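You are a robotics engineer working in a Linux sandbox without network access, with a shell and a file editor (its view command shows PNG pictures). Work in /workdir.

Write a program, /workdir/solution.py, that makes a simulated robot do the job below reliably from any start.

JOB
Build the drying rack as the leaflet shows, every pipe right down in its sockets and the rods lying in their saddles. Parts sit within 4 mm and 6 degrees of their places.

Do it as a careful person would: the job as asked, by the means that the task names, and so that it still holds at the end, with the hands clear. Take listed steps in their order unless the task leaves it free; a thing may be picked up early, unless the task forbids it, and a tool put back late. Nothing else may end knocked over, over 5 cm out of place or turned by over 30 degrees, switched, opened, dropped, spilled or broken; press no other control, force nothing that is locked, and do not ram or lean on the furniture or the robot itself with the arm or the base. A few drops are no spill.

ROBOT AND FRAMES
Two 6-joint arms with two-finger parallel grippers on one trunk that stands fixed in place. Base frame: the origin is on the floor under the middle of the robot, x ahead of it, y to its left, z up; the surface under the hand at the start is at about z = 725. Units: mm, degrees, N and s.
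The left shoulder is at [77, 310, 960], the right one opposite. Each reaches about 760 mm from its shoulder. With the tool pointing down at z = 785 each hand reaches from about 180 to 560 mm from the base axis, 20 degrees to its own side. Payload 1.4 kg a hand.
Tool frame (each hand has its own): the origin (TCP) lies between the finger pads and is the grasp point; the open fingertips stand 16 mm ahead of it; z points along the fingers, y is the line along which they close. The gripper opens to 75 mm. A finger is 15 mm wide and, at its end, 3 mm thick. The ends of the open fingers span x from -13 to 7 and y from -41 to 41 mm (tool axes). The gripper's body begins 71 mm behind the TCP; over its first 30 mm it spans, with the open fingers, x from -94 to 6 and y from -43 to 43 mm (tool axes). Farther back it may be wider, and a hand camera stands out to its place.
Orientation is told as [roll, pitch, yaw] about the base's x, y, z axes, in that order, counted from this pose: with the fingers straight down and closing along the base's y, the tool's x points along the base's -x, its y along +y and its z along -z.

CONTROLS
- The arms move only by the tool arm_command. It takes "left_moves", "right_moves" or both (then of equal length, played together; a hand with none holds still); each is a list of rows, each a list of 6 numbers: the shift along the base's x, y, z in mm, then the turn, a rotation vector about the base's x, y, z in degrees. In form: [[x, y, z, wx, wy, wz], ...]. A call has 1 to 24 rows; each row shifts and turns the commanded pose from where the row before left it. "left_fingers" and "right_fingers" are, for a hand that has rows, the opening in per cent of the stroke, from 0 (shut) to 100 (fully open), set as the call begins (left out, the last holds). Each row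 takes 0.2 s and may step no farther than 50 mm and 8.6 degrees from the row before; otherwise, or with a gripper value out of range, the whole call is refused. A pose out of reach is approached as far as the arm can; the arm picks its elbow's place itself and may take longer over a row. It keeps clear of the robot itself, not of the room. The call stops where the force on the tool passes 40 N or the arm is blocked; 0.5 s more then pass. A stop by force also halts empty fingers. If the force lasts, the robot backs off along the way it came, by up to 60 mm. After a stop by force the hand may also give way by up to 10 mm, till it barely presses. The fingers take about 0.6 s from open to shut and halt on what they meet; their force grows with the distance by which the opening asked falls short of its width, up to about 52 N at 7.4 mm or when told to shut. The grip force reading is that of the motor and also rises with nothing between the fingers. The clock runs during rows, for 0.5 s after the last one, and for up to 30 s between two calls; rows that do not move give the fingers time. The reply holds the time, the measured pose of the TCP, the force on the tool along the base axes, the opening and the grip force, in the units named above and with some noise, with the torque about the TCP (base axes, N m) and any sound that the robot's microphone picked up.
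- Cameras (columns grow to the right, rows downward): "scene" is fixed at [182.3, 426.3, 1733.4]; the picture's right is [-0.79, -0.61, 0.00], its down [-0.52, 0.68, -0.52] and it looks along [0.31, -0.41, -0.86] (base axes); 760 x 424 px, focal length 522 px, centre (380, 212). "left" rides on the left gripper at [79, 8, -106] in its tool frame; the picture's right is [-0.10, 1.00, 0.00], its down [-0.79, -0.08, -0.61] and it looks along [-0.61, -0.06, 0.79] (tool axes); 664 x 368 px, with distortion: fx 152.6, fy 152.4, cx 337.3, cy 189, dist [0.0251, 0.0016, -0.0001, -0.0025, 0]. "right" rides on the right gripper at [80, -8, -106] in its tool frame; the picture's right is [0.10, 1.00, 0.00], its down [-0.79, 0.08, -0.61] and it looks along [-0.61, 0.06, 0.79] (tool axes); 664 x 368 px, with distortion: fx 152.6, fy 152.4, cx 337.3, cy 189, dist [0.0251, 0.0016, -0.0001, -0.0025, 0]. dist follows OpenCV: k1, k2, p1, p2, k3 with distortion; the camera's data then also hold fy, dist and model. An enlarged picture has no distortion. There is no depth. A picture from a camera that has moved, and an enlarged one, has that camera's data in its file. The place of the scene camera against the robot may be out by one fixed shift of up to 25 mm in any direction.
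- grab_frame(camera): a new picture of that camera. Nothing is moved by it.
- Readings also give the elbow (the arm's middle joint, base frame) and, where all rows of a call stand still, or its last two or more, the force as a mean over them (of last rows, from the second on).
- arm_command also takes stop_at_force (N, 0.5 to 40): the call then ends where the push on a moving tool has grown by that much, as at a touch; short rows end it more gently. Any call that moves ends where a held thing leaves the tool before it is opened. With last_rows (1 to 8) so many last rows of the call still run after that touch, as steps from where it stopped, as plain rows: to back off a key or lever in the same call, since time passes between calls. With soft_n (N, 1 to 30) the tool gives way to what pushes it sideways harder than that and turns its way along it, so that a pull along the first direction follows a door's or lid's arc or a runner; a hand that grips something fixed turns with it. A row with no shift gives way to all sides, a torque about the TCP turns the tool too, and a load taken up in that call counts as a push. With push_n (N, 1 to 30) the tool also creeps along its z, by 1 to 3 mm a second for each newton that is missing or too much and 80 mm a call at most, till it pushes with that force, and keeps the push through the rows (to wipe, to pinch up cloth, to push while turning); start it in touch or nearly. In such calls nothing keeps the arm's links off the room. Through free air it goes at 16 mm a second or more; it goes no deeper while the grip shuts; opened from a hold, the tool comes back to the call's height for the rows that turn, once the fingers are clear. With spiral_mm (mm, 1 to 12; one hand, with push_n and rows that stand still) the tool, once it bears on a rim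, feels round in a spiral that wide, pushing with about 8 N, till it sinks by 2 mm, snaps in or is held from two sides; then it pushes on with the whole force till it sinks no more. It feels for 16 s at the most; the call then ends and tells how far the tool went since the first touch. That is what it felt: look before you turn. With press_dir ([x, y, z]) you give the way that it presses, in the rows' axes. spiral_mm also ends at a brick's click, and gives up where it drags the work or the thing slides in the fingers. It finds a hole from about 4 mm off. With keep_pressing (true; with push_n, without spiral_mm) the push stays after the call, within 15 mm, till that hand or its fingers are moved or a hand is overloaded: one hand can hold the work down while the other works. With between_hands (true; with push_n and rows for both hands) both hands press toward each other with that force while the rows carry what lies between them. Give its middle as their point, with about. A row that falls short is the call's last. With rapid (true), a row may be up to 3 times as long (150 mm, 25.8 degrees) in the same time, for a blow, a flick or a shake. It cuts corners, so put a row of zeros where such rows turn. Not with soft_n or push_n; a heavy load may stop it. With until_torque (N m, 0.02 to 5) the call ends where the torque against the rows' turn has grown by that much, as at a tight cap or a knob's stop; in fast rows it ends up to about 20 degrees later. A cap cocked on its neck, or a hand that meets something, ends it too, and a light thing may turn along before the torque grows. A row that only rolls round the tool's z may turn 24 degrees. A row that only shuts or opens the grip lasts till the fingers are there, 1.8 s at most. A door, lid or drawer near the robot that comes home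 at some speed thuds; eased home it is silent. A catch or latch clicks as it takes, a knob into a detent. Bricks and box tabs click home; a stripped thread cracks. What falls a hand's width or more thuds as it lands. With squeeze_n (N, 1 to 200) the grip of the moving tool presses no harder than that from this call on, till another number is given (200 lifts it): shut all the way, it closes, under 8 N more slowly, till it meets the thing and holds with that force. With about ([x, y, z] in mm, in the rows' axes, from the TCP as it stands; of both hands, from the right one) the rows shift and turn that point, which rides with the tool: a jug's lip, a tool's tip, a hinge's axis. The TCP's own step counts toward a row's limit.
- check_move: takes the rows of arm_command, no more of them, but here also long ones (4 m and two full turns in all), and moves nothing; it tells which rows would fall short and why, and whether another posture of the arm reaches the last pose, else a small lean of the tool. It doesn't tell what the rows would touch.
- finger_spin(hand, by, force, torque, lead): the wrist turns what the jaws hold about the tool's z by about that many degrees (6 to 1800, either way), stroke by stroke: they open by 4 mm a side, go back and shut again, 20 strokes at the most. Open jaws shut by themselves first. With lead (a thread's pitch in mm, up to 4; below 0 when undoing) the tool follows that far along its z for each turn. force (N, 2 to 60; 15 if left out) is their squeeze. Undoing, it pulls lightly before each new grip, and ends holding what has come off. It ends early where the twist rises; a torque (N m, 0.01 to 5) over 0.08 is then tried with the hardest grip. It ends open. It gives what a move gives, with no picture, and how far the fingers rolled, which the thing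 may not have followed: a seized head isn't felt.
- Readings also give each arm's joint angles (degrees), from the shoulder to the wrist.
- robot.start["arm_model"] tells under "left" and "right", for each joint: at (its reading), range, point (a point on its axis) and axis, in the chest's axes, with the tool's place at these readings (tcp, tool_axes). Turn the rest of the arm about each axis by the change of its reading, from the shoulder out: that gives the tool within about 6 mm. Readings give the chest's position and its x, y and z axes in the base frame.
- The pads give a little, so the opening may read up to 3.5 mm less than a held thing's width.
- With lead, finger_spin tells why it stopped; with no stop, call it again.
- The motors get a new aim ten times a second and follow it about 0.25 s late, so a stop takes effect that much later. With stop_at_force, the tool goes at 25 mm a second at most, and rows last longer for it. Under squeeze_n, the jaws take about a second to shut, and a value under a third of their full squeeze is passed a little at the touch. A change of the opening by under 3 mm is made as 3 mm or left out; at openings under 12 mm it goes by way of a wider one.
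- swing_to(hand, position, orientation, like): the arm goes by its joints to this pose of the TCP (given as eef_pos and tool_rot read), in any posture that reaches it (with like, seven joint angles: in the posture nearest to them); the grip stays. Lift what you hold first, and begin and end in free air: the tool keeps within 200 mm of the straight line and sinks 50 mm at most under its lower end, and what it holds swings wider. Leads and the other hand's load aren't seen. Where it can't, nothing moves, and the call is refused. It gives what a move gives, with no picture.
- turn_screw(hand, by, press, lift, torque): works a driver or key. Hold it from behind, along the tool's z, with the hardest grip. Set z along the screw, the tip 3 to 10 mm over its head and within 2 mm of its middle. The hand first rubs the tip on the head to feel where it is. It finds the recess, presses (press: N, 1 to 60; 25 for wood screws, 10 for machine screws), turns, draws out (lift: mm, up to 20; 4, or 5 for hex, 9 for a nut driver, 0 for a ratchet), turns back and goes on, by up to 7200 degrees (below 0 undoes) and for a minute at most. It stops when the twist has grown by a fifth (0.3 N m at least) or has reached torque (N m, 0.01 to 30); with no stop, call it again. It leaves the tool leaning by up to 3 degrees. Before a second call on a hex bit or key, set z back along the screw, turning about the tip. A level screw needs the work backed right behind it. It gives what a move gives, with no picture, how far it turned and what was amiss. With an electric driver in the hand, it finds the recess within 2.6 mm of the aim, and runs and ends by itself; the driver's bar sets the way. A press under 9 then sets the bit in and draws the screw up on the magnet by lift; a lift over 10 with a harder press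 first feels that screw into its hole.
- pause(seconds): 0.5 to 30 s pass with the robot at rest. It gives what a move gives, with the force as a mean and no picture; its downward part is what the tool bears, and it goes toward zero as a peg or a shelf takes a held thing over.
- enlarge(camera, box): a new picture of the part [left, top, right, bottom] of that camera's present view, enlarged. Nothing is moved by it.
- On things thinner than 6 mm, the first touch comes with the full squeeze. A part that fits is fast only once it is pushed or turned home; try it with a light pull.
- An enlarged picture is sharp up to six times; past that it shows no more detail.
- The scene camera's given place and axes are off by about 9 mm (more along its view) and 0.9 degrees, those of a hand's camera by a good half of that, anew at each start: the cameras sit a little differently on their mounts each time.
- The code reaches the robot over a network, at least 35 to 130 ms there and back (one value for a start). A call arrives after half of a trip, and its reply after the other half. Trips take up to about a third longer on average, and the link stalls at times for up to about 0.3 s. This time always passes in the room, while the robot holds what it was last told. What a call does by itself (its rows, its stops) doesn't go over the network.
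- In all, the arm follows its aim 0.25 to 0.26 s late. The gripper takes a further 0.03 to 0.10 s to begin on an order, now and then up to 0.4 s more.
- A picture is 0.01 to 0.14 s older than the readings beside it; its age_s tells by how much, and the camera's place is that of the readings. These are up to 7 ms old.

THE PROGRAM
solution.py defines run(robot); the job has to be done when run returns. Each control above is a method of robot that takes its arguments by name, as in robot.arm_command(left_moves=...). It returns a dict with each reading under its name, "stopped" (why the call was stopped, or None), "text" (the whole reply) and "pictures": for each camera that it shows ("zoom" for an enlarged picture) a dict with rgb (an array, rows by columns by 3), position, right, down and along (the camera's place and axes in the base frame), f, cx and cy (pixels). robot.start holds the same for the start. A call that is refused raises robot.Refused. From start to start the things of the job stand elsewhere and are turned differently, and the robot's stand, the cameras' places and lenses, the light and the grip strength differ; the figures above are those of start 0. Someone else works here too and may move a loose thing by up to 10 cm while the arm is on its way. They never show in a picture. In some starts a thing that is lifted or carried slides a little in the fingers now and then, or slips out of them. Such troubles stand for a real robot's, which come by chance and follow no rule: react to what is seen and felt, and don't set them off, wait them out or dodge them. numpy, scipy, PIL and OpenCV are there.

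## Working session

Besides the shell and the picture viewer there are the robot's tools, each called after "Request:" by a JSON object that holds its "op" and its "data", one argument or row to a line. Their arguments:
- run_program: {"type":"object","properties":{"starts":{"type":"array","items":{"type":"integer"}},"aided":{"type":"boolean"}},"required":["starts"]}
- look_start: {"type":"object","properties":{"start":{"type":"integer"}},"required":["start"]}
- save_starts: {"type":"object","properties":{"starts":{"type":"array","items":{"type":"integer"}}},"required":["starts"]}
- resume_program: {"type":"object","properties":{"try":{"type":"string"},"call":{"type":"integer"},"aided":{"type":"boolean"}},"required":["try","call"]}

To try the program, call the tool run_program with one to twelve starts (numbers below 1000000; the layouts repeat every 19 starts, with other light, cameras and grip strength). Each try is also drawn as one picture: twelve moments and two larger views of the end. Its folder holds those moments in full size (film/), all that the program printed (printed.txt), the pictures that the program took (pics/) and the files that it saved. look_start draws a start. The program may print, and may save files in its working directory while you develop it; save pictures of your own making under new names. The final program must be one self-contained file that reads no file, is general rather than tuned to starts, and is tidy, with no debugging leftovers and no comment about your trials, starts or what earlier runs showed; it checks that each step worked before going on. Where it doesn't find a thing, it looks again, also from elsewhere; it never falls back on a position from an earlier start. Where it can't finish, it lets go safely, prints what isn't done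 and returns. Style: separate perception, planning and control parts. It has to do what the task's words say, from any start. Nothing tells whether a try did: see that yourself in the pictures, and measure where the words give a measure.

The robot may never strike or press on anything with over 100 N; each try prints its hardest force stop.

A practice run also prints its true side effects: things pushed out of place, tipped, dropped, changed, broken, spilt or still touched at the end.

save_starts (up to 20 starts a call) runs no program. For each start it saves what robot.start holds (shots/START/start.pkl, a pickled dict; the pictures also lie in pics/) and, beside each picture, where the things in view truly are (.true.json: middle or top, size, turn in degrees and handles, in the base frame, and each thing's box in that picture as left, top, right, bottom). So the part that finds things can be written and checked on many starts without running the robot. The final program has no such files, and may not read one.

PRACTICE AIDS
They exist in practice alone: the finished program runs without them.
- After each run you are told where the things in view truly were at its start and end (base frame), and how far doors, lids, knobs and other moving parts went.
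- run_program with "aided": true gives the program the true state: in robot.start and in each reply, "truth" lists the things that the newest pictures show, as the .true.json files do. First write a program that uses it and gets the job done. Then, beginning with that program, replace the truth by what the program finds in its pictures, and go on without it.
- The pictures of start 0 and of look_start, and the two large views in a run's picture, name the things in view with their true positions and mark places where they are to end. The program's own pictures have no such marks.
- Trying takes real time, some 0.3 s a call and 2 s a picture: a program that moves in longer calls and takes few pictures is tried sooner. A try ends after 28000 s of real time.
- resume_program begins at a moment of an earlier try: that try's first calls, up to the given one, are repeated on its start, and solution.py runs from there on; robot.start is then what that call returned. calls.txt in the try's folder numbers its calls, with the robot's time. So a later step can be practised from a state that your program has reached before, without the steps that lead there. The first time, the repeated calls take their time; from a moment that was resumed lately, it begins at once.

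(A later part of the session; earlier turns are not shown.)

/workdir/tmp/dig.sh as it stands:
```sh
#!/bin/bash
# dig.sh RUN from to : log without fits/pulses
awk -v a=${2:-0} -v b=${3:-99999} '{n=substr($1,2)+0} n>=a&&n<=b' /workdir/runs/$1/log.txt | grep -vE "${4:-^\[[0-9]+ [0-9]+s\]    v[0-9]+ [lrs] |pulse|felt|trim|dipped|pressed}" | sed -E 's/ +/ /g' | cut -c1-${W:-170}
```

```bash
cd /workdir; for s in 236 240 253; do echo == $s; grep -E "PICK|PRINT|FORGET|CONFIRMED|SEARCH|INSERT|SETDOWN|STOPPED" runs/028_start$s/log.txt | cut -c1-135 | awk -F'[[ ]' '$2>400' | head -48; done
```

```text
== 236
[416 708s] PICK left short pipe#13 [360.  303.3 779.7] lean 10 grip [-6.6 -0.  21.2] 
[428 727s] INSERT left short pipe [120.   80.  181.5] [368.7 222.7 906.5]
[448 758s] PICK right elbow rail#21 [ 566.6 -310.8  746.5] lean 30 grip [-3.  0.  1.] 
[462 789s] INSERT right elbow rail [-120.    0.  226.] [455.3 -15.3 951. ]
[495 838s] PICK left elbow rail#21 [458.  -15.2 951.5] lean 23 grip [-3. -0.  1.] seated
[514 871s] INSERT left elbow rail [120.   0. 226.] [449.  224.6 951. ]
[537 903s] PICK right elbow rail#20 [ 349.  -334.1  747.7] lean 20 grip [-3.  0.  1.] 
[550 929s] INSERT right elbow rail [-120.    0.  226.] [455.1 -15.3 951. ]
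[589 993s] PRINT Trouble: the elbow rail does not sit right.
[602 1015s] PICK right elbow rail#20 [460.3 -15.  941.9] lean 32 grip [-3.  0.  1.] 
[621 1050s] INSERT right elbow rail [-120.    0.  226.] [455.1 -15.4 951. ]
[649 1091s] PRINT Trouble: the elbow rail does not sit right.
[662 1116s] PICK left elbow rail#20 [462.6 -14.7 937.5] lean 31 grip [-3. -0.  1.] 
[681 1144s] INSERT left elbow rail [-120.    0.  226.] [455.1 -15.5 951. ]
[847 1364s] PRINT Trouble: the elbow rail did not go in.
[860 1390s]    FORGET short pipe#16 [535.8 -13.8 907. ]
[860 1390s] PRINT Trouble: the short pipe is not where it should be.
[861 1391s] SEARCH short pipe [535.8 -13.8 725. ]
[872 1416s]    FORGET short pipe#16 [588.1 -36.4 772.3]
[872 1416s] CONFIRMED False [588.1 -36.4 772.3] [ 0.1 -1.  -0.1] [ 0.  -0.1  1. ]
[878 1433s] CONFIRMED True [619.6  -9.8 735.7] [ 0.1 -1.  -0. ] [ 0. -0.  1.]
[887 1446s] PRINT Trouble: the short pipe does not sit right.
[890 1450s]    FORGET short pipe#14 [367.4  -9.  908.4]
[891 1450s] SETDOWN
[905 1506s]    FORGET short pipe#16 [633.4  -8.6 736. ]
[905 1506s] CONFIRMED False [633.4  -8.6 736. ] [ 0.1 -1.  -0. ] [ 0. -0.  1.]
[905 1506s] SEARCH short pipe [451.3 104.5 725. ]
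[916 1538s]    FORGET short pipe#16 [616.2  -4.8 744.1]
[916 1538s] CONFIRMED False [616.2  -4.8 744.1] [ 0.1 -1.  -0. ] [ 0. -0.  1.]
[935 1599s] CONFIRMED True [327.8 -75.6 736.4] [-0.9 -0.4  0. ] [0. 0. 1.]
[948 1641s]    FORGET short pipe#14 [ 241.4 -200.   747.3]
[948 1641s] CONFIRMED False [ 241.4 -200.   747.3] [-0. -1.  0.] [0. 0. 1.]
[972 1727s] PICK right short pipe#16 [327.9 -75.5 736.4] lean 29 grip [-3. -0. 12.] 
[984 1765s] INSERT right short pipe [-120.    80.   181.5] [374.3 -17.5 906.5]
[1008 1804s] SEARCH short pipe [451.3 104.5 725. ]
[1024 1856s] CONFIRMED True [618.7 -10.1 736.8] [ 0.1 -1.  -0. ] [ 0. -0.  1.]
[1024 1856s] PICK left short pipe#14 [618.7 -10.1 736.8] lean 31 grip [-12.1   0.    6.7] 
[1039 1902s] PRINT Trouble: the hand did not get round the short pipe.
[1049 1935s]    FORGET short pipe#14 [619.4  -9.2 736. ]
[1049 1935s] CONFIRMED False [619.4  -9.2 736. ] [ 0.1 -1.  -0. ] [ 0. -0.  1.]
[1049 1935s] SEARCH short pipe [451.1 104.5 725. ]
[1060 1969s]    FORGET short pipe#14 [616.1  -4.  744.5]
[1060 1969s] CONFIRMED False [616.1  -4.  744.5] [ 0.1 -1.  -0. ] [ 0. -0.  1.]
[1074 2013s]    FORGET short pipe#14 [244.9  45.1 780.5]
[1074 2013s] CONFIRMED False [244.9  45.1 780.5] [ 0.1 -0.1  1. ] [ 1.   0.  -0.1]
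[1106 2122s] PRINT Trouble: no short pipe can be found and reached.
[1108 2130s] SEARCH short pipe [451.  104.5 725. ]
[1117 2162s]    FORGET short pipe#14 [ 246.2 -107.4  782. ]
== 240
[404 741s] INSERT right short pipe [-120.   -80.   181.5] [ 583.8 -233.5  906.5]
[435 786s] PICK right short pipe#14 [471.5 170.9 779.8] lean 50 grip [-11.    0.   -5.7] 
[448 810s] INSERT right short pipe [120.  -80.  181.5] [624.9   2.9 906.5]
[513 917s] PICK right short pipe#15 [530.2 113.9 779.7] lean 40 grip [-3.  0.  1.] 
[525 937s] INSERT right short pipe [-120.    80.   181.5] [ 426.3 -206.1  906.5]
[546 968s] PICK left short pipe#16 [531.5 170.  779.7] lean 20 grip [-3.  0.  1.] 
[561 996s] INSERT left short pipe [120.   80.  181.5] [467.2  30.4 906.5]
[581 1024s] PICK right elbow rail#19 [ 567.9 -482.4  747. ] lean 41 grip [-3.  0.  8.] 
[595 1055s] INSERT right elbow rail [120.   0. 226.] [545.9  16.8 951. ]
[619 1094s] PICK right elbow rail#20 [ 538.3 -620.8  747.5] lean 32 grip [-3. -0.  8.] 
[620 1100s] PRINT Trouble: a pose was out of reach.
[621 1101s] PICK right elbow rail#20 [ 538.3 -620.8  747.5] lean 22 grip [-3.  0.  8.] 
[634 1120s] INSERT right elbow rail [-120.    0.  226.] [ 505.2 -222.4  950.5]
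[773 1320s] PRINT Trouble: the elbow rail did not go in.
[787 1345s] PRINT Trouble: the short pipe does not sit right.
[794 1352s] SETDOWN
[803 1388s] PICK right short pipe#15 [ 420.6 -206.4  907.1] lean 9 grip [-3. -0.  1.] 
[807 1398s]    FORGET short pipe#15 [ 420.6 -206.4  907.1]
[807 1398s] PRINT Trouble: the short pipe is not where it should be.
[809 1402s] SEARCH short pipe [ 420.6 -206.4  725. ]
[811 1404s]    FORGET elbow rail#20 [ 338.4 -354.7  747. ]
[818 1420s]    FORGET short pipe#20 [ 338.1 -111.   765. ]
[818 1420s] CONFIRMED False [ 338.1 -111.   765. ] [ 0. -1. -0.] [ 0. -0.  1.]
[825 1436s]    FORGET short pipe#20 [325.6 -45.2 740.6]
[825 1436s] CONFIRMED False [325.6 -45.2 740.6] [ 0.  -1.  -0.1] [ 0.  -0.1  1. ]
[832 1450s]    FORGET short pipe#20 [333.9 -80.9 725.6]
[832 1450s] CONFIRMED False [333.9 -80.9 725.6] [-0. -1.  0.] [0. 0. 1.]
[845 1495s]    FORGET short pipe#20 [ 335.1 -333.1  758. ]
[845 1495s] CONFIRMED False [ 335.1 -333.1  758. ] [ 0. -1.  0.] [0. 0. 1.]
[859 1543s]    FORGET short pipe#20 [299.8 103.1 751.9]
[859 1543s] CONFIRMED False [299.8 103.1 751.9] [-0.  -1.   0.1] [0.  0.1 1. ]
[880 1609s]    FORGET short pipe#20 [327.9 468.6 741.5]
[880 1609s] CONFIRMED False [327.9 468.6 741.5] [ 0. -1. -0.] [-0. -0.  1.]
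[884 1616s]    FORGET short pipe#20 [292.2 466.5 775.6]
[884 1616s] CONFIRMED False [292.2 466.5 775.6] [ 0. -0.  1.] [ 1.  0. -0.]
[888 1624s]    FORGET short pipe#20 [278.9 379.2 745.9]
[888 1624s] CONFIRMED False [278.9 379.2 745.9] [-0. -1.  0.] [0. 0. 1.]
[895 1639s]    FORGET short pipe#20 [396.1 527.2 733. ]
[895 1639s] CONFIRMED False [396.1 527.2 733. ] [-1.  -0.  -0.1] [-0.1  0.   1. ]
[899 1648s] SEARCH short pipe [ 527.6 -101.   724.8]
[911 1693s]    FORGET short pipe#20 [ 447.9 -199.2  767. ]
[911 1693s] CONFIRMED False [ 447.9 -199.2  767. ] [-0.3 -1.  -0. ] [-0. -0.  1.]
[917 1711s]    FORGET short pipe#20 [544.3  37.4 770.4]
[917 1711s] CONFIRMED False [544.3  37.4 770.4] [-1.   0.   0.1] [0.1 0.  1. ]
[928 1744s]    FORGET short pipe#20 [ 335.8 -256.8  751.2]
[928 1744s] CONFIRMED False [ 335.8 -256.8  751.2] [-0. -1.  0.] [0. 0. 1.]
[932 1753s]    FORGET short pipe#20 [ 334.8 -172.2  754.9]
[932 1753s] CONFIRMED False [ 334.8 -172.2  754.9] [ 0. -1.  0.] [0. 0. 1.]
== 253
[403 644s] PICK left short pipe#13 [414.7 357.2 779.7] lean 0 grip [-3.  0.  1.] 
[415 665s] INSERT left short pipe [120.  -80.  181.5] [454.8 285.  906.5]
[435 696s] PICK right elbow rail#24 [ 523.4 -392.7  747. ] lean 51 grip [-12.6   0.   19.5] 
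[452 729s] INSERT right elbow rail [120.   0. 226.] [449.9 205.2 951. ]
[476 765s] PICK left elbow rail#24 [449.5 205.6 951.5] lean 52 grip [-3. -0.  1.] seated
[501 808s] INSERT left elbow rail [-120.    0.  226.] [689.4 189.2 951. ]
[598 938s] PRINT Trouble: a joint could not be seen.
[611 968s] PRINT Trouble: the short pipe does not sit right.
[615 974s]    FORGET short pipe#16 [672.4 278.9 906.8]
[616 974s] SETDOWN
[625 1010s] SEARCH short pipe [569.9 197.2 725. ]
[632 1031s]    FORGET short pipe#16 [470.1 323.4 768.3]
[632 1031s] CONFIRMED False [470.1 323.4 768.3] [-1.   0.1 -0. ] [-0. -0.  1.]
[642 1062s] CONFIRMED True [638.6 348.6 736.6] [ 0. -1. -0.] [ 0. -0.  1.]
[642 1062s] PRINT Trouble: no short pipe can be found and reached.
[652 1083s]    FORGET short pipe#16 [629.8 348.1 736.5]
[652 1083s] CONFIRMED False [629.8 348.1 736.5] [ 0. -1. -0.] [ 0. -0.  1.]
[652 1083s] SEARCH short pipe [569.7 197.2 725. ]
[662 1106s] CONFIRMED True [634.  347.4 740.1] [-0.1 -1.   0.1] [0.  0.1 1. ]
[662 1106s] PICK left short pipe#16 [634.  347.4 740.1] lean 24 grip [25.1  0.   7.1] 
[674 1134s] INSERT left short pipe [-120.   -80.   181.5] [694.1 268.9 906.5]
[679 1146s] PRINT Trouble: a joint could not be seen.
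[686 1163s] INSERT left short pipe [-120.   -80.   181.5] [694.1 268.9 906.5]
[692 1182s] PRINT Trouble: a joint could not be seen.
[695 1191s] STOPPED time_s: 1191.1 left_eef_pos: [260.8, 529.3, 1024.8] left_tool_rot: [-6.6, -23.9, 56.0] left_force: [0.5, 0.1, 0.6] 
[695 1191s] PRINT Trouble: stopped in row 21 (left hand): the held thing left the tool; the commanded pose is now the measured one.
[695 1191s]    FORGET short pipe#16 [ 242.5  519.4 1010.2]
[698 1196s] SEARCH short pipe [242.5 519.4 725. ]
[712 1238s]    FORGET short pipe#16 [261.2 620.  743.9]
[712 1238s] CONFIRMED False [261.2 620.  743.9] [ 0.1 -1.  -0.1] [ 0.  -0.1  1. ]
[716 1247s]    FORGET short pipe#16 [243.2 306.2 742.3]
[716 1247s] CONFIRMED False [243.2 306.2 742.3] [-1.  0. -0.] [-0. -0.  1.]
[723 1262s]    FORGET short pipe#16 [290.7 444.4 740. ]
[723 1262s] CONFIRMED False [290.7 444.4 740. ] [ 0.  -1.  -0.1] [ 0.  -0.1  1. ]
[727 1269s]    FORGET short pipe#16 [290.5 479.6 740.5]
[727 1269s] CONFIRMED False [290.5 479.6 740.5] [-0. -1.  0.] [0. 0. 1.]
[732 1280s]    FORGET short pipe#16 [ 274.1 -144.   777.5]
[732 1280s] CONFIRMED False [ 274.1 -144.   777.5] [0.1 0.  1. ] [ 1.  -0.  -0.1]
[741 1304s]    FORGET short pipe#16 [411.9 290.  750.8]
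[741 1304s] CONFIRMED False [411.9 290.  750.8] [-0.1 -1.   0. ] [0. 0. 1.]
[753 1338s]    FORGET short pipe#16 [ 194.  -156.1  778.3]
[753 1338s] CONFIRMED False [ 194.  -156.1  778.3] [ 0. -0.  1.] [ 1.  0. -0.]
[757 1345s]    FORGET short pipe#16 [ 216.9 -187.6  772.2]
[757 1345s] CONFIRMED False [ 216.9 -187.6  772.2] [ 0.  -0.1  1. ] [ 1.  0. -0.]
[771 1385s] SEARCH short pipe [568.6 197.  725. ]
[779 1407s]    FORGET short pipe#16 [470.1 323.  769.7]
[779 1407s] CONFIRMED False [470.1 323.  769.7] [-1.   0.1 -0. ] [-0. -0.  1.]
[800 1471s]    FORGET short pipe#16 [281.7 444.2 738. ]
```

```bash
cd /workdir; W=135 tmp/dig.sh 028_start236 462 515 'pulse|stops so far|base s' | head -60; echo ......; W=135 tmp/dig.sh 028_start236 550 602 'pulse|stops so far|base s' | head -70
```

```text
[462 789s] v116 r f251 elbow rail#21 s0.58 w0.56 n139 sh0.65 z0.9 d[ 0.1 -0.1 0.6 -0.6 0.1 -0.3]
[462 789s] v116 r f251 elbow rail#21? s0.58 w0.56 n139 sh0.65 z0.8 d[ 0.1 -0.1 0.6 -0.6 0.1 -0.3]
[462 789s] picked w 20.2 [-3.6 -0.1 -0.6]
[462 789s] INSERT right elbow rail [-120. 0. 226.] [455.3 -15.3 951. ]
[466 800s] felt [0.38 1.49 0.94 0.89 0.83 0.8 ]
[467 800s] v117 r f229 short pipe#14 s0.83 w0.83 n21 sh0.20 z0.7 d[ 0.7 -0.5 0.1 -0.1 0.1 0.1]
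[467 800s] v117 r f229 elbow rail#21 s0.56 w0.52 n127 sh0.65 z0.6 d[ 0.2 0. -0.3 0.4 -0.4 -0.1]
[467 800s] v117 r f229 elbow rail#21? s0.56 w0.53 n127 sh0.65 z0.4 d[ 0.2 0. -0.3 0.4 -0.4 -0.1]
[468 800s] v118 s f1986 short pipe#16 s0.63 w0.57 n68 sh0.54 z0.8 d[0.4 0.3 0.6 0.2 0. 0. ]
[468 800s] v118 s f1986 short pipe#14 s0.71 w0.69 n78 sh0.60 z0.6 d[-0.4 0.1 0.3 0.1 -0.2 -0. ]
[468 800s] v118 s f1986 elbow rail#21 s0.58 w0.53 n238 sh0.69 z1.6 d[-1.6 0. 0.5 -0.1 -0.1 0.1]
[468 800s] v118 s f1986 elbow rail#21? s0.62 w0.60 n236 sh0.69 z0.7 d[-1.7 0.9 1.1 -2.9 0. 0. ]
[470 804s] v119 r f211 base? s0.61 w0.48 n56 sh0.21 z0.8 d[ 3.6 -1.1 1.1 0.2 -0.1 -0.4]
[470 804s] v119 r f211 short pipe#14 s0.72 w0.72 n18 sh0.17 z1.7 d[ 1.3 -1.3 -0.2 0.1 0.1 0.2]
[470 804s] v119 r f211 elbow rail#21 s0.48 w0.44 n121 sh0.67 z1.7 d[ 1.1 -0.1 -0.3 1. 0.3 -0. ]
[470 804s] v119 r f211 elbow rail#21? s0.54 w0.51 n115 sh0.65 z0.7 d[ 1.6 -0. -0.8 2.9 -0.1 -0. ]
[477 814s] trim 4.8 -> 2.7 in 7
[478 814s] v120 r f220 short pipe#14 s0.78 w0.78 n19 sh0.18 z1.5 d[ 1.3 -1. -0.2 0.1 0.1 0.2]
[478 814s] v120 r f220 elbow rail#21 s0.56 w0.51 n119 sh0.65 z0.4 d[-0. 0. 0. -0.2 0. 0. ]
[478 814s] v120 r f220 elbow rail#21? s0.56 w0.52 n119 sh0.65 z0.1 d[-0.1 0. 0. -0.4 0. -0. ]
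[485 825s] trim 2.4 -> 2.6 in 7
[485 825s] LOWER lean 32 [0.4 0.2 9.1 1.3 0.2 6.2] [-3.6 -0.1 -0.2]
[486 827s] dipped [453. -15.8 964.9] [-1.4, -1.4, -0.9]
[487 828s] pressed 3 0 [452.8 -15.8 961.8] [0.4, -1.4, -0.3]
[490 832s] pressed 6 0 [453.1 -15.1 947.2] [1.3, 0.4, 5.4]
[492 833s] v121 r f211 short pipe#14 s0.81 w0.81 n16 sh0.12 z0.9 d[ 0.9 -0.1 0.1 -0.1 0.1 0.1]
[492 833s] v121 r f211 elbow rail#21 s0.48 w0.44 n113 sh0.64 z0.8 d[-0.1 0. 0.1 -0.1 0.1 0. ]
[492 833s] v121 r f211 elbow rail#21? s0.50 w0.49 n119 sh0.67 z0.9 d[ 0.1 -0. -1.7 -1. 2.9 0. ]
[492 833s] -> True [ 0.9 0.2 -20.3 1.7 0.8 -20.7] [-0.1, -1.1, -0.7]
[495 838s] v122 r f277 elbow rail#21 s0.53 w0.46 n230 sh0.87 z0.9 d[ 0.6 0.2 0.4 -0.6 0.1 -0.1]
[495 838s] v122 r f277 elbow rail#21? s0.60 w0.52 n224 sh0.88 z0.6 d[ 2.5 0.3 -0.2 -1.1 0.2 -0. ]
[495 838s] settle elbow rail [ 0. -2.7 0.5]
[495 838s] SEATED right T [ 0. -2.7 0.5 0.1 1.1]
[495 838s] PICK left elbow rail#21 [458. -15.2 951.5] lean 23 grip [-3. -0. 1.] seated
[500 854s] felt [0.46 1.51 1.02 0.91 0.7 0.68]
[501 854s] v123 l f242 elbow rail#21 s0.58 w0.54 n194 sh0.98 z2.0 d[-2. -2.1 -0.3 0.4 -0.3 -0.2]
[501 854s] v123 l f242 elbow rail#21? s0.59 w0.55 n192 sh0.98 z0.6 d[-2. -2.1 -0.4 0.9 -0.5 -0.2]
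[503 857s] v124 l f238 elbow rail#21 s0.56 w0.53 n216 sh1.00 z1.5 d[-0.6 -0.3 1. 0.3 -0.2 -0.2]
[503 857s] v124 l f238 elbow rail#21? s0.58 w0.55 n215 sh1.00 z1.1 d[-0.6 -0.3 1.2 0.6 -0.3 -0.1]
[504 859s] trim 1.0 -> 1.0 in 0
[505 861s] EASEUP 35
[513 871s] TEXT heard: thud
[513 871s] SOUND ['heard: thud']
[513 871s] eased [ 2.3 -0.6 40. -0.8 -0.8 0.2]
[514 871s] v125 l f263 elbow rail#21 s0.54 w0.53 n165 sh0.67 z1.5 d[ 0.1 -0.3 -1.7 0.5 0.1 -0.3]
[514 871s] v125 l f263 elbow rail#21? s0.55 w0.53 n165 sh0.68 z0.9 d[ 0.2 -0.4 -1.8 0.4 0.1 -0.3]
[514 871s] picked w 19.9 [-3.7 0. 1.2]
[514 871s] INSERT left elbow rail [120. 0. 226.] [449. 224.6 951. ]
......
[550 929s] v133 r f234 elbow rail#20 s0.47 w0.46 n181 sh0.74 z1.6 d[-0.2 -0.3 -1.9 -0.1 0. 0.1]
[550 929s] v133 r f234 elbow rail#20? s0.47 w0.42 n179 sh0.73 z0.8 d[-0.2 -0.3 -2.1 -0.4 -0.3 0. ]
[550 929s] picked w 20.3 [-1.5 -0. 2.6]
[550 929s] INSERT right elbow rail [-120. 0. 226.] [455.1 -15.3 951. ]
[554 940s] felt [0.33 0.78 0.6 0.51 0.7 0.59]
[555 940s] v134 r f220 elbow rail#20 s0.61 w0.60 n161 sh0.73 z0.8 d[ 0. -0. -0.3 -0.6 0. -0.1]
[556 940s] v135 s f2011 short pipe#16 s0.07 w0.02 n62 sh0.48 z1.0 d[ 0.1 0.3 -0.3 -0.3 -0. -0. ]
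[556 940s] v135 s f2011 short pipe#16? s0.20 w0.20 n90 sh0.70 z2.3 d[-5.3 9.2 -0.2 -3.3 -2.5 0. ]
[556 940s] v135 s f2011 short pipe#14 s0.75 w0.68 n76 sh0.58 z0.6 d[0.1 0.3 0.5 0.1 0.1 0. ]
[556 940s] v135 s f2011 elbow rail#20 s0.57 w0.54 n247 sh0.72 z1.3 d[-1.1 -0.7 -0.2 -0.1 -0.2 -0. ]
[556 940s] v135 s f2011 elbow rail#20? s0.59 w0.55 n249 sh0.73 z0.5 d[-1.1 -0.5 -0.2 -2. -0.4 0.1]
[558 944s] v136 r f220 short pipe#14 s0.63 w0.63 n19 sh0.20 z1.7 d[-0.6 -1.3 -0. -0. -0.1 -0. ]
[558 944s] v136 r f220 elbow rail#20 s0.53 w0.52 n161 sh0.73 z0.6 d[ 0.1 0. -0.1 -0. 0. -0.1]
[558 944s] v136 r f220 elbow rail#20? s0.53 w0.52 n161 sh0.73 z0.5 d[ 0.2 0. -0.1 0. 0.1 -0.1]
[565 955s] trim 2.9 -> 2.9 in 7
[566 955s] v137 r f221 short pipe#14 s0.81 w0.81 n20 sh0.22 z0.8 d[ 0.5 -0.6 -0.1 0. 0. 0.1]
[566 955s] v137 r f221 elbow rail#20 s0.57 w0.55 n161 sh0.73 z0.6 d[ 0.1 0.1 -0.1 -0. 0. -0. ]
[566 955s] v137 r f221 elbow rail#20? s0.56 w0.56 n161 sh0.73 z0.5 d[ 0.1 0.1 -0.1 -0. 0.1 -0. ]
[573 966s] trim 3.6 -> 1.6 in 7
[573 966s] LOWER lean 22 [-0.1 0.5 13.4 0.6 0.6 8.8] [-1.4 -0.1 2.8]
[574 967s] dipped [453.5 -14.3 974.9] [-1.4, -2.4, -0.9]
[575 968s] pressed 3 0 [452.9 -15. 973.9] [0.9, 0.5, -0.5]
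[576 972s] pressed 5 10 [448.5 -17.4 963.1] [1.2, -0.8, 0.2]
[579 976s] pressed 6 0 [451.5 -14.7 951.6] [0.3, 0.0, 2.5]
[581 976s] v138 r f211 elbow rail#20 s0.56 w0.55 n157 sh0.73 z1.3 d[ 0.1 0. 0.1 -0. 0.2 -0.1]
[581 976s] v138 r f211 elbow rail#20? s0.61 w0.61 n156 sh0.73 z0.6 d[ 0.1 0. -0.1 -0.4 0.7 -0.1]
[581 976s] -> True [ -2.4 1.5 -21.9 -1.8 1. -19.8] [0.9, 0.9, 1.2]
[584 981s] v139 r f273 elbow rail#20 s0.36 w0.33 n216 sh0.88 z0.6 d[0.4 0.2 0.5 0.3 0.1 0.2]
[584 981s] v139 r f273 elbow rail#20? s0.55 w0.46 n201 sh0.88 z3.6 d[ 5.9 0.5 -9. -0.2 6.6 0.5]
[584 981s] SEATED right F [ 0.2 -5.9 -7.5 6.5 0.1]
[585 981s] v140 s f2972 elbow rail#20 s0.51 w0.43 n453 sh0.92 z2.3 d[-0.6 -0.4 -1.2 -0.4 0.7 -0.2]
[585 981s] v140 s f2972 elbow rail#20? s0.54 w0.47 n464 sh0.94 z1.1 d[-1.1 1.6 1. -2.2 0.9 -0.2]
[585 981s] SEATED scene F [ 0.3 -5.3 -8.1 7.2 0.4]
[587 987s] v141 r f871 elbow rail#20 s0.52 w0.42 n355 sh0.91 z1.1 d[ 0.1 0.4 -0.5 0.3 0.1 -0. ]
[587 987s] v141 r f871 elbow rail#20? s0.54 w0.42 n349 sh0.90 z0.8 d[ 0.2 0.4 -0.5 1.8 0.1 -0.2]
[587 987s] SEATED right F [ 0.4 -5.2 -8.1 7.3 0.1]
[589 993s] v142 r f572 elbow rail#20 s0.65 w0.62 n222 sh0.95 z1.2 d[ 2. -1.1 -0.7 -0. -0.2 -0.1]
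[589 993s] SEATED right F [ 0.3 -5.3 -8.8 7.3 0.1]
[589 993s] PRINT Trouble: the elbow rail does not sit right.
[589 993s] RECOVER Failed('the elbow rail does not sit right') File "solution.py", line 2354, in build self.fit(arm, step) ~~~~~~~~^^^^
[593 1004s] v143 l f301 block s0.72 w0.63 n17 sh0.50 z1.3 d[ 0.4 -0.6 0.1 0. -0.1 -0.1]
[593 1004s] v143 l f301 rod#18 s0.57 w0.13 n67 sh0.49 z0.4 d[-0. -0.1 0.2 -0. 0. 0. ]
[593 1004s] v143 l f301 rod#18? s0.59 w0.13 n67 sh0.49 z0.2 d[ 0.5 -1.1 -0.1 0. 0. 0.6]
[593 1004s] v143 l f301 elbow rail#20 s0.63 w0.61 n39 sh0.34 z0.2 d[ 0.1 -0.1 -0.3 0. 0. 0. ]
[593 1004s] v143 l f301 rod#24 s0.16 w0.13 n34 sh0.25 z0.2 d[ 0.1 -0. -0.2 0. -0. -0. ]
[594 1004s] v144 l f287 long pipe#10 s0.64 w0.64 n22 sh0.32 z0.1 d[0. 0. 0. 0. 0. 0.]
[594 1004s] v144 l f287 long pipe#9 s0.83 w0.83 n22 sh0.32 z0.3 d[ 0.1 0. -0. 0. 0. 0. ]
[594 1004s] v144 l f287 long pipe#11 s0.87 w0.87 n11 sh0.16 z0.1 d[ 0.1 -0.1 -0. -0. -0. -0. ]
[594 1004s] v144 l f287 long pipe#12 s0.90 w0.90 n18 sh0.26 z0.1 d[ 0. -0. -0. -0. -0. 0.]
[594 1004s] v144 l f287 tee rail#22 s0.57 w0.54 n110 sh0.65 z0.3 d[-0.1 0.1 0.7 0. -0. -0. ]
[594 1004s] v144 l f287 tee rail#22? s0.59 w0.57 n108 sh0.64 z0.4 d[-0.2 0.3 0.8 0.6 0.2 -0.1]
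[594 1004s] v144 l f287 tee rail#17 s0.61 w0.57 n95 sh0.53 z0.6 d[-0. -0.3 -0.2 0.1 -0. 0. ]
[594 1004s] v144 l f287 rod#23 s0.62 w0.39 n111 sh0.83 z0.7 d[ 0.2 -1.2 0.8 0. 0. 0.1]
[594 1004s] v144 l f287 rod#23? s0.64 w0.41 n112 sh0.83 z0.5 d[ 1.2 -2. 0. -0.1 0.3 -0.1]
[594 1004s] v144 l f287 rod#19 s0.64 w0.41 n113 sh0.81 z0.7 d[ 0.2 -1.5 0.7 0.1 0. 0. ]
[594 1004s] v144 l f287 rod#19? s0.66 w0.40 n113 sh0.81 z0.4 d[ 0.5 -1.7 0.4 -0. 0.1 0.1]
[594 1004s] v144 l f287 short pipe#16 s0.19 w0.19 n30 sh0.52 z0.7 d[-0.1 0. 1.9 0. -0. 0. ]
[594 1004s] v144 l f287 short pipe#16? s0.24 w0.24 n30 sh0.52 z0.7 d[ 1.3 -1.5 1.5 0.8 0.4 -0. ]
[594 1004s] v144 l f287 short pipe#14 s0.23 w0.23 n13 sh0.22 z0.2 d[ 0.1 0. -0. 0. 0. 0. ]
[594 1004s] v144 l f287 short pipe#13 s0.64 w0.64 n12 sh0.16 z0.0 d[ 0. 0. -0. 0. -0. 0.]
[594 1004s] v144 l f287 elbow rail#21 s0.59 w0.55 n140 sh1.00 z1.1 d[ 0.4 -0.7 -0.1 0. -0.1 -0. ]
[594 1004s] v144 l f287 elbow rail#21? s0.60 w0.56 n139 sh1.00 z0.6 d[ 1.5 -1. -0.8 -0.6 -0.4 0.1]
[594 1004s] settle long pipe [-0. 0.2 0.7]
[594 1004s] settle long pipe [-0.3 -0.3 0.5]
[594 1004s] settle long pipe [-0. -0.2 0.7]
[594 1004s] settle long pipe [-0.2 0.4 0.6]
[594 1004s] settle tee rail [-0. -0.2 1.6]
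[594 1004s] settle tee rail [-0.3 -0.3 0.4]
[594 1004s] settle rod [-0.7 0.3 1.7]
[594 1004s] settle rod [-0.7 0.3 1.3]
```

```bash
cd /workdir; W=120 tmp/dig.sh 028_start253 476 600 'pulse|stops so far|base s|rail#24\?' | cut -c1-125 | head -95; grep -c "SOUND" runs/028_start*/log.txt; grep "SOUND" runs/028_start*/log.txt runs/027_start*/log.txt| cut -c1-100
```

```text
[476 765s] v121 r f311 elbow rail#24 s0.60 w0.56 n215 sh0.96 z1.3 d[ 0.8 0.9 -0.1 0.1 0.6 0.5]
[476 765s] settle elbow rail [ 0.4 -0.2 0.6]
[476 765s] SEATED right T [ 0.4 -0.2 0.5 0.1 -0.5]
[476 765s] PICK left elbow rail#24 [449.5 205.6 951.5] lean 52 grip [-3. -0. 1.] seated
[483 786s] felt [0.55 0.78 1.22 1.11 0.99 0.78]
[484 786s] v122 l f254 elbow rail#24 s0.55 w0.49 n173 sh0.86 z1.8 d[ 0.8 -2.1 -1.5 0. 0. -0.2]
[486 788s] v123 l f235 elbow rail#24 s0.56 w0.50 n195 sh0.93 z2.2 d[ 0.2 -1.9 0. -0.1 -0.1 -0.3]
[491 796s] trim 3.0 -> 0.4 in 4
[492 798s] EASEUP 35
[500 808s] eased [ 1.3 -1.6 36.3 -0.2 -0.6 -0.3]
[501 808s] v124 l f261 elbow rail#24 s0.62 w0.60 n172 sh0.69 z2.1 d[ 1.3 1.8 -1. 0.3 -1.2 0. ]
[501 808s] picked w 19.9 [-0.9 -0. 1.1]
[501 808s] INSERT left elbow rail [-120. 0. 226.] [689.4 189.2 951. ]
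[504 815s] felt [0.35 1.39 1.56 1.44 0.72 0.63]
[505 815s] v125 l f225 short pipe#16 s0.82 w0.80 n33 sh0.37 z0.9 d[-0.3 -0.7 0.3 0.3 -0.2 0. ]
[505 815s] v125 l f225 short pipe#14 s0.11 w0.11 n15 sh0.25 z0.6 d[ 0.6 0.1 -0. 0. 0. 0. ]
[505 815s] v125 l f225 elbow rail#24 s0.57 w0.57 n141 sh0.68 z0.2 d[ 0.1 0.1 -0.1 0. 0.2 -0. ]
[506 815s] v126 s f3012 short pipe#16 s0.69 w0.53 n83 sh0.73 z0.9 d[ 0.5 -0.4 -0.9 -0. -0.1 0. ]
[506 815s] v126 s f3012 short pipe#14 s0.55 w0.55 n20 sh0.19 z2.1 d[ 1.6 1. 0. 0.1 -0.1 0. ]
[506 815s] v126 s f3012 elbow rail#24 s0.78 w0.78 n38 sh0.14 z0.9 d[-0.1 0. 0.8 0.1 0. 0. ]
[508 818s] v127 l f224 short pipe#16 s0.72 w0.72 n29 sh0.28 z3.9 d[ 1.2 1.6 -0.1 -0.2 0.2 -0. ]
[508 818s] v127 l f224 short pipe#14 s0.05 w0.05 n10 sh0.16 z0.1 d[ 0.1 0. -0. 0. -0. 0. ]
[508 818s] v127 l f224 elbow rail#24 s0.59 w0.57 n140 sh0.68 z0.3 d[-0. -0. -0. 0. -0.1 0. ]
[516 830s] trim 2.8 -> 2.3 in 7
[517 830s] v128 l f225 short pipe#16 s0.80 w0.80 n30 sh0.31 z3.5 d[-1.1 -1.1 0.2 0.2 -0.2 0. ]
[517 830s] v128 l f225 elbow rail#24 s0.57 w0.53 n141 sh0.68 z0.2 d[-0. 0. 0. -0. -0. -0.]
[524 840s] trim 3.6 -> 1.6 in 7
[524 840s] LOWER lean 52 [ 0.1 0.8 6.6 0.7 -0.6 4.6] [-0.9 -0. 1.2]
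[525 842s] dipped [690.4 189.7 972.4] [-1.5, 0.7, -0.1]
[526 843s] pressed 3 0 [690.1 189. 971. ] [-1.5, 1.3, 3.4]
[527 846s] pressed 5 10 [692.9 187.3 967.9] [-0.3, 1.4, 3.9]
[527 846s] -> False [ 4. -2.8 -5.9 6.9 -4.4 -2.7] [-0.3, 1.4, 3.9]
[527 846s] EASEUP 28
[535 856s] eased [ 2. 1.1 30.8 0.3 -0.6 0.2]
[536 856s] v129 l f226 short pipe#16 s0.75 w0.74 n59 sh0.66 z0.8 d[-0.5 0.1 0.3 -0.1 -0.3 0. ]
[536 856s] v129 l f226 short pipe#14 s0.47 w0.47 n18 sh0.30 z1.7 d[ 1.7 0.3 -0.1 0. 0.3 0. ]
[536 856s] v129 l f226 elbow rail#24 s0.59 w0.57 n141 sh0.68 z0.8 d[-0. -0.1 -0.1 -0.2 -0.5 -0.1]
[537 856s] v130 s f2906 short pipe#16 s0.71 w0.56 n81 sh0.75 z0.9 d[ 0.8 -0.6 -1. -0. -0.1 0. ]
[537 856s] v130 s f2906 short pipe#14 s0.70 w0.70 n24 sh0.24 z1.9 d[ 1.7 0.6 -0.2 0. 0.1 0. ]
[537 856s] v130 s f2906 elbow rail#24 s0.68 w0.66 n41 sh0.16 z0.7 d[-0.3 0.2 -0.2 -0.1 0. 0. ]
[539 859s] v131 l f224 short pipe#16 s0.80 w0.80 n28 sh0.27 z2.1 d[ 0.4 1. 0.1 -0. 0.1 0. ]
[539 859s] v131 l f224 elbow rail#24 s0.61 w0.58 n141 sh0.68 z0.6 d[-0. -0.1 -0.1 -0.1 0. 0. ]
[546 869s] trim 4.2 -> 2.5 in 7
[547 869s] v132 l f224 short pipe#16 s0.81 w0.81 n27 sh0.28 z2.9 d[-0.6 -1. -0. 0.1 -0.1 0. ]
[547 869s] v132 l f224 elbow rail#24 s0.60 w0.56 n140 sh0.68 z0.3 d[-0. 0. -0. -0. -0. 0.]
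[554 879s] trim 4.2 -> 1.5 in 7
[554 879s] LOWER lean 53 [-0.6 0.4 7.6 -0.1 -0.8 5.6] [-0.9 -0. 1.2]
[555 881s] dipped [687.2 190.2 972.2] [-0.2, -0.7, 0.3]
[556 882s] pressed 3 0 [687.8 189.5 970.3] [-0.5, 0.3, 3.3]
[557 885s] pressed 5 10 [689.2 188.1 967.6] [-2.1, 0.6, 4.4]
[558 890s] pressed 5 16 [692.9 189.1 964.5] [-2.2, 2.2, 5.7]
[558 890s] -> False [ 4.2 -1.9 -11.5 8.2 -3.2 -3.8] [-2.2, 2.2, 5.7]
[558 890s] EASEUP 33
[566 899s] TEXT heard: thud
[566 899s] SOUND ['heard: thud']
[566 899s] eased [ 3. 0.5 40.7 -0.1 -1.5 0. ]
[567 899s] v133 l f226 short pipe#16 s0.12 w0.01 n63 sh0.72 z0.3 d[-0.1 -0.2 -0.1 -0. -0. 0. ]
[567 899s] v133 l f226 short pipe#16? s0.45 w0.25 n90 sh1.00 z3.5 d[-11.9 11.3 -0.6 -2.9 -4.3 0.1]
[567 899s] v133 l f226 short pipe#14 s0.45 w0.45 n31 sh0.52 z1.3 d[1.4 0.2 0.1 0.1 0.3 0. ]
[567 899s] v133 l f226 short pipe#14? s0.63 w0.63 n27 sh0.45 z0.7 d[ 2.5 -2.2 0. 0.8 -0.1 -0. ]
[567 899s] v133 l f226 elbow rail#24 s0.60 w0.57 n141 sh0.68 z1.4 d[ 0.1 -0.1 -0.2 -0.5 -0.2 -0.4]
[568 899s] v134 s f2806 short pipe#16 s0.12 w0.08 n87 sh0.83 z0.7 d[-0.5 -0.1 0.3 0.1 -0. -0. ]
[568 899s] v134 s f2806 short pipe#16? s0.18 w0.12 n86 sh0.82 z0.9 d[-0.6 -0.7 -0. -1. 1.7 -0.2]
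[568 899s] v134 s f2806 short pipe#14 s0.79 w0.79 n24 sh0.24 z0.6 d[ 0.4 0.5 -0.2 0.1 0.3 0. ]
[568 899s] v134 s f2806 elbow rail#24 s0.61 w0.61 n49 sh0.21 z0.7 d[-1.3 1.8 0.8 -0.1 0. 0. ]
[570 903s] v135 l f222 short pipe#16 s0.28 w0.26 n59 sh0.59 z3.8 d[-0. -2.1 0.3 -0.3 -0.3 -0.2]
[570 903s] v135 l f222 short pipe#16? s0.45 w0.13 n85 sh0.83 z2.8 d[-8.9 0.4 -0.1 -1.4 -6.9 0.1]
[570 903s] v135 l f222 elbow rail#24 s0.63 w0.59 n135 sh0.66 z1.1 d[-0. -0.1 -0.1 -0.1 -0. 0.1]
[577 913s] trim 4.2 -> 1.1 in 7
[577 913s] LOWER lean 53 [-2.1 -7.3 7.8 -1.8 6.9 7.1] [-0.8 -0.1 1.3]
[578 915s] dipped [679.3 195.4 971. ] [-0.4, 0.2, 0.7]
[579 916s] pressed 3 0 [678.6 194.9 969.6] [-1.2, 0.6, 3.0]
[579 916s] -> False [-2.2 -8.2 -2.5 -1.8 5.9 -2.7] [-1.2, 0.6, 3.0]
[579 916s] EASEUP 25
[586 925s] eased [-0.1 -0.3 25.2 0.3 -0.5 0.1]
[587 925s] v136 l f225 short pipe#16 s0.21 w0.07 n73 sh0.83 z2.9 d[-0.3 -2. 0. -0.5 -0. -0.1]
[587 925s] v136 l f225 short pipe#16? s0.45 w0.20 n81 sh0.92 z1.8 d[-7.4 -0.5 -0.2 -0.4 -4. 0. ]
[587 925s] v136 l f225 short pipe#14 s0.77 w0.77 n14 sh0.24 z0.5 d[ 0.4 0.1 0. 0.1 -0.2 0. ]
[587 925s] v136 l f225 elbow rail#24 s0.60 w0.54 n143 sh0.69 z1.0 d[-0.1 -0.1 -0.1 -0.1 -0.3 -0. ]
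[588 925s] v137 s f2872 short pipe#16 s0.09 w0.02 n96 sh0.89 z0.4 d[-0.1 -0.2 0.1 0. -0.1 0. ]
[588 925s] v137 s f2872 short pipe#16? s0.23 w0.07 n94 sh0.87 z3.2 d[-2.8 12.2 -0.6 -6.4 1. -0.9]
[588 925s] v137 s f2872 short pipe#14 s0.70 w0.70 n17 sh0.17 z0.4 d[ 0.2 0.5 -0.1 0.3 -0. -0. ]
[588 925s] v137 s f2872 elbow rail#24 s0.75 w0.73 n45 sh0.19 z0.4 d[-0.9 1.3 0.7 -0. -0. 0. ]
[590 928s] v138 l f220 short pipe#16 s0.31 w0.07 n61 sh0.62 z2.7 d[-0.3 -1.2 0. -0.1 -0.1 -0.1]
[590 928s] v138 l f220 short pipe#16? s0.41 w0.22 n75 sh0.76 z1.2 d[-3.7 -0.6 -0. 0.3 -2.8 0.1]
[590 928s] v138 l f220 elbow rail#24 s0.57 w0.55 n140 sh0.68 z0.7 d[-0. -0.1 -0.1 -0.1 -0.1 0. ]
[597 938s] trim 5.5 -> 2.3 in 7
[598 938s] v139 l f222 short pipe#16 s0.45 w0.14 n67 sh0.69 z0.7 d[-0.3 -0. 0. 0.1 0.1 0. ]
[598 938s] v139 l f222 short pipe#16? s0.46 w0.23 n77 sh0.79 z1.0 d[-1.6 0.4 -0.1 -0.8 -2.3 -0.1]
[598 938s] v139 l f222 elbow rail#24 s0.59 w0.54 n143 sh0.68 z0.8 d[ 0. -0.1 -0.1 -0. -0.1 0.1]
[598 938s] PRINT Trouble: a joint could not be seen.
[598 938s] RECOVER Failed('a joint could not be seen') File "solution.py", line 2274, in fit seat = worker.insert(arm, p
runs/028_start231/log.txt:0
runs/028_start232/log.txt:0
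runs/028_start233/log.txt:0
runs/028_start236/log.txt:2
runs/028_start238/log.txt:0
runs/028_start240/log.txt:2
runs/028_start246/log.txt:0
runs/028_start253/log.txt:2
runs/028_start258/log.txt:0
runs/028_start262/log.txt:0
runs/028_start263/log.txt:0
runs/028_start264/log.txt:0
runs/028_start236/log.txt:[513 871s] SOUND ['heard: thud']
runs/028_start236/log.txt:[682 1148s] SOUND ['heard: thud']
runs/028_start240/log.txt:[689 1205s] SOUND ['heard: thud']
runs/028_start240/log.txt:[802 1386s] SOUND ['heard: thud, thud']
runs/028_start253/log.txt:[566 899s] SOUND ['heard: thud']
runs/028_start253/log.txt:[696 1192s] SOUND ['heard: thud']
```

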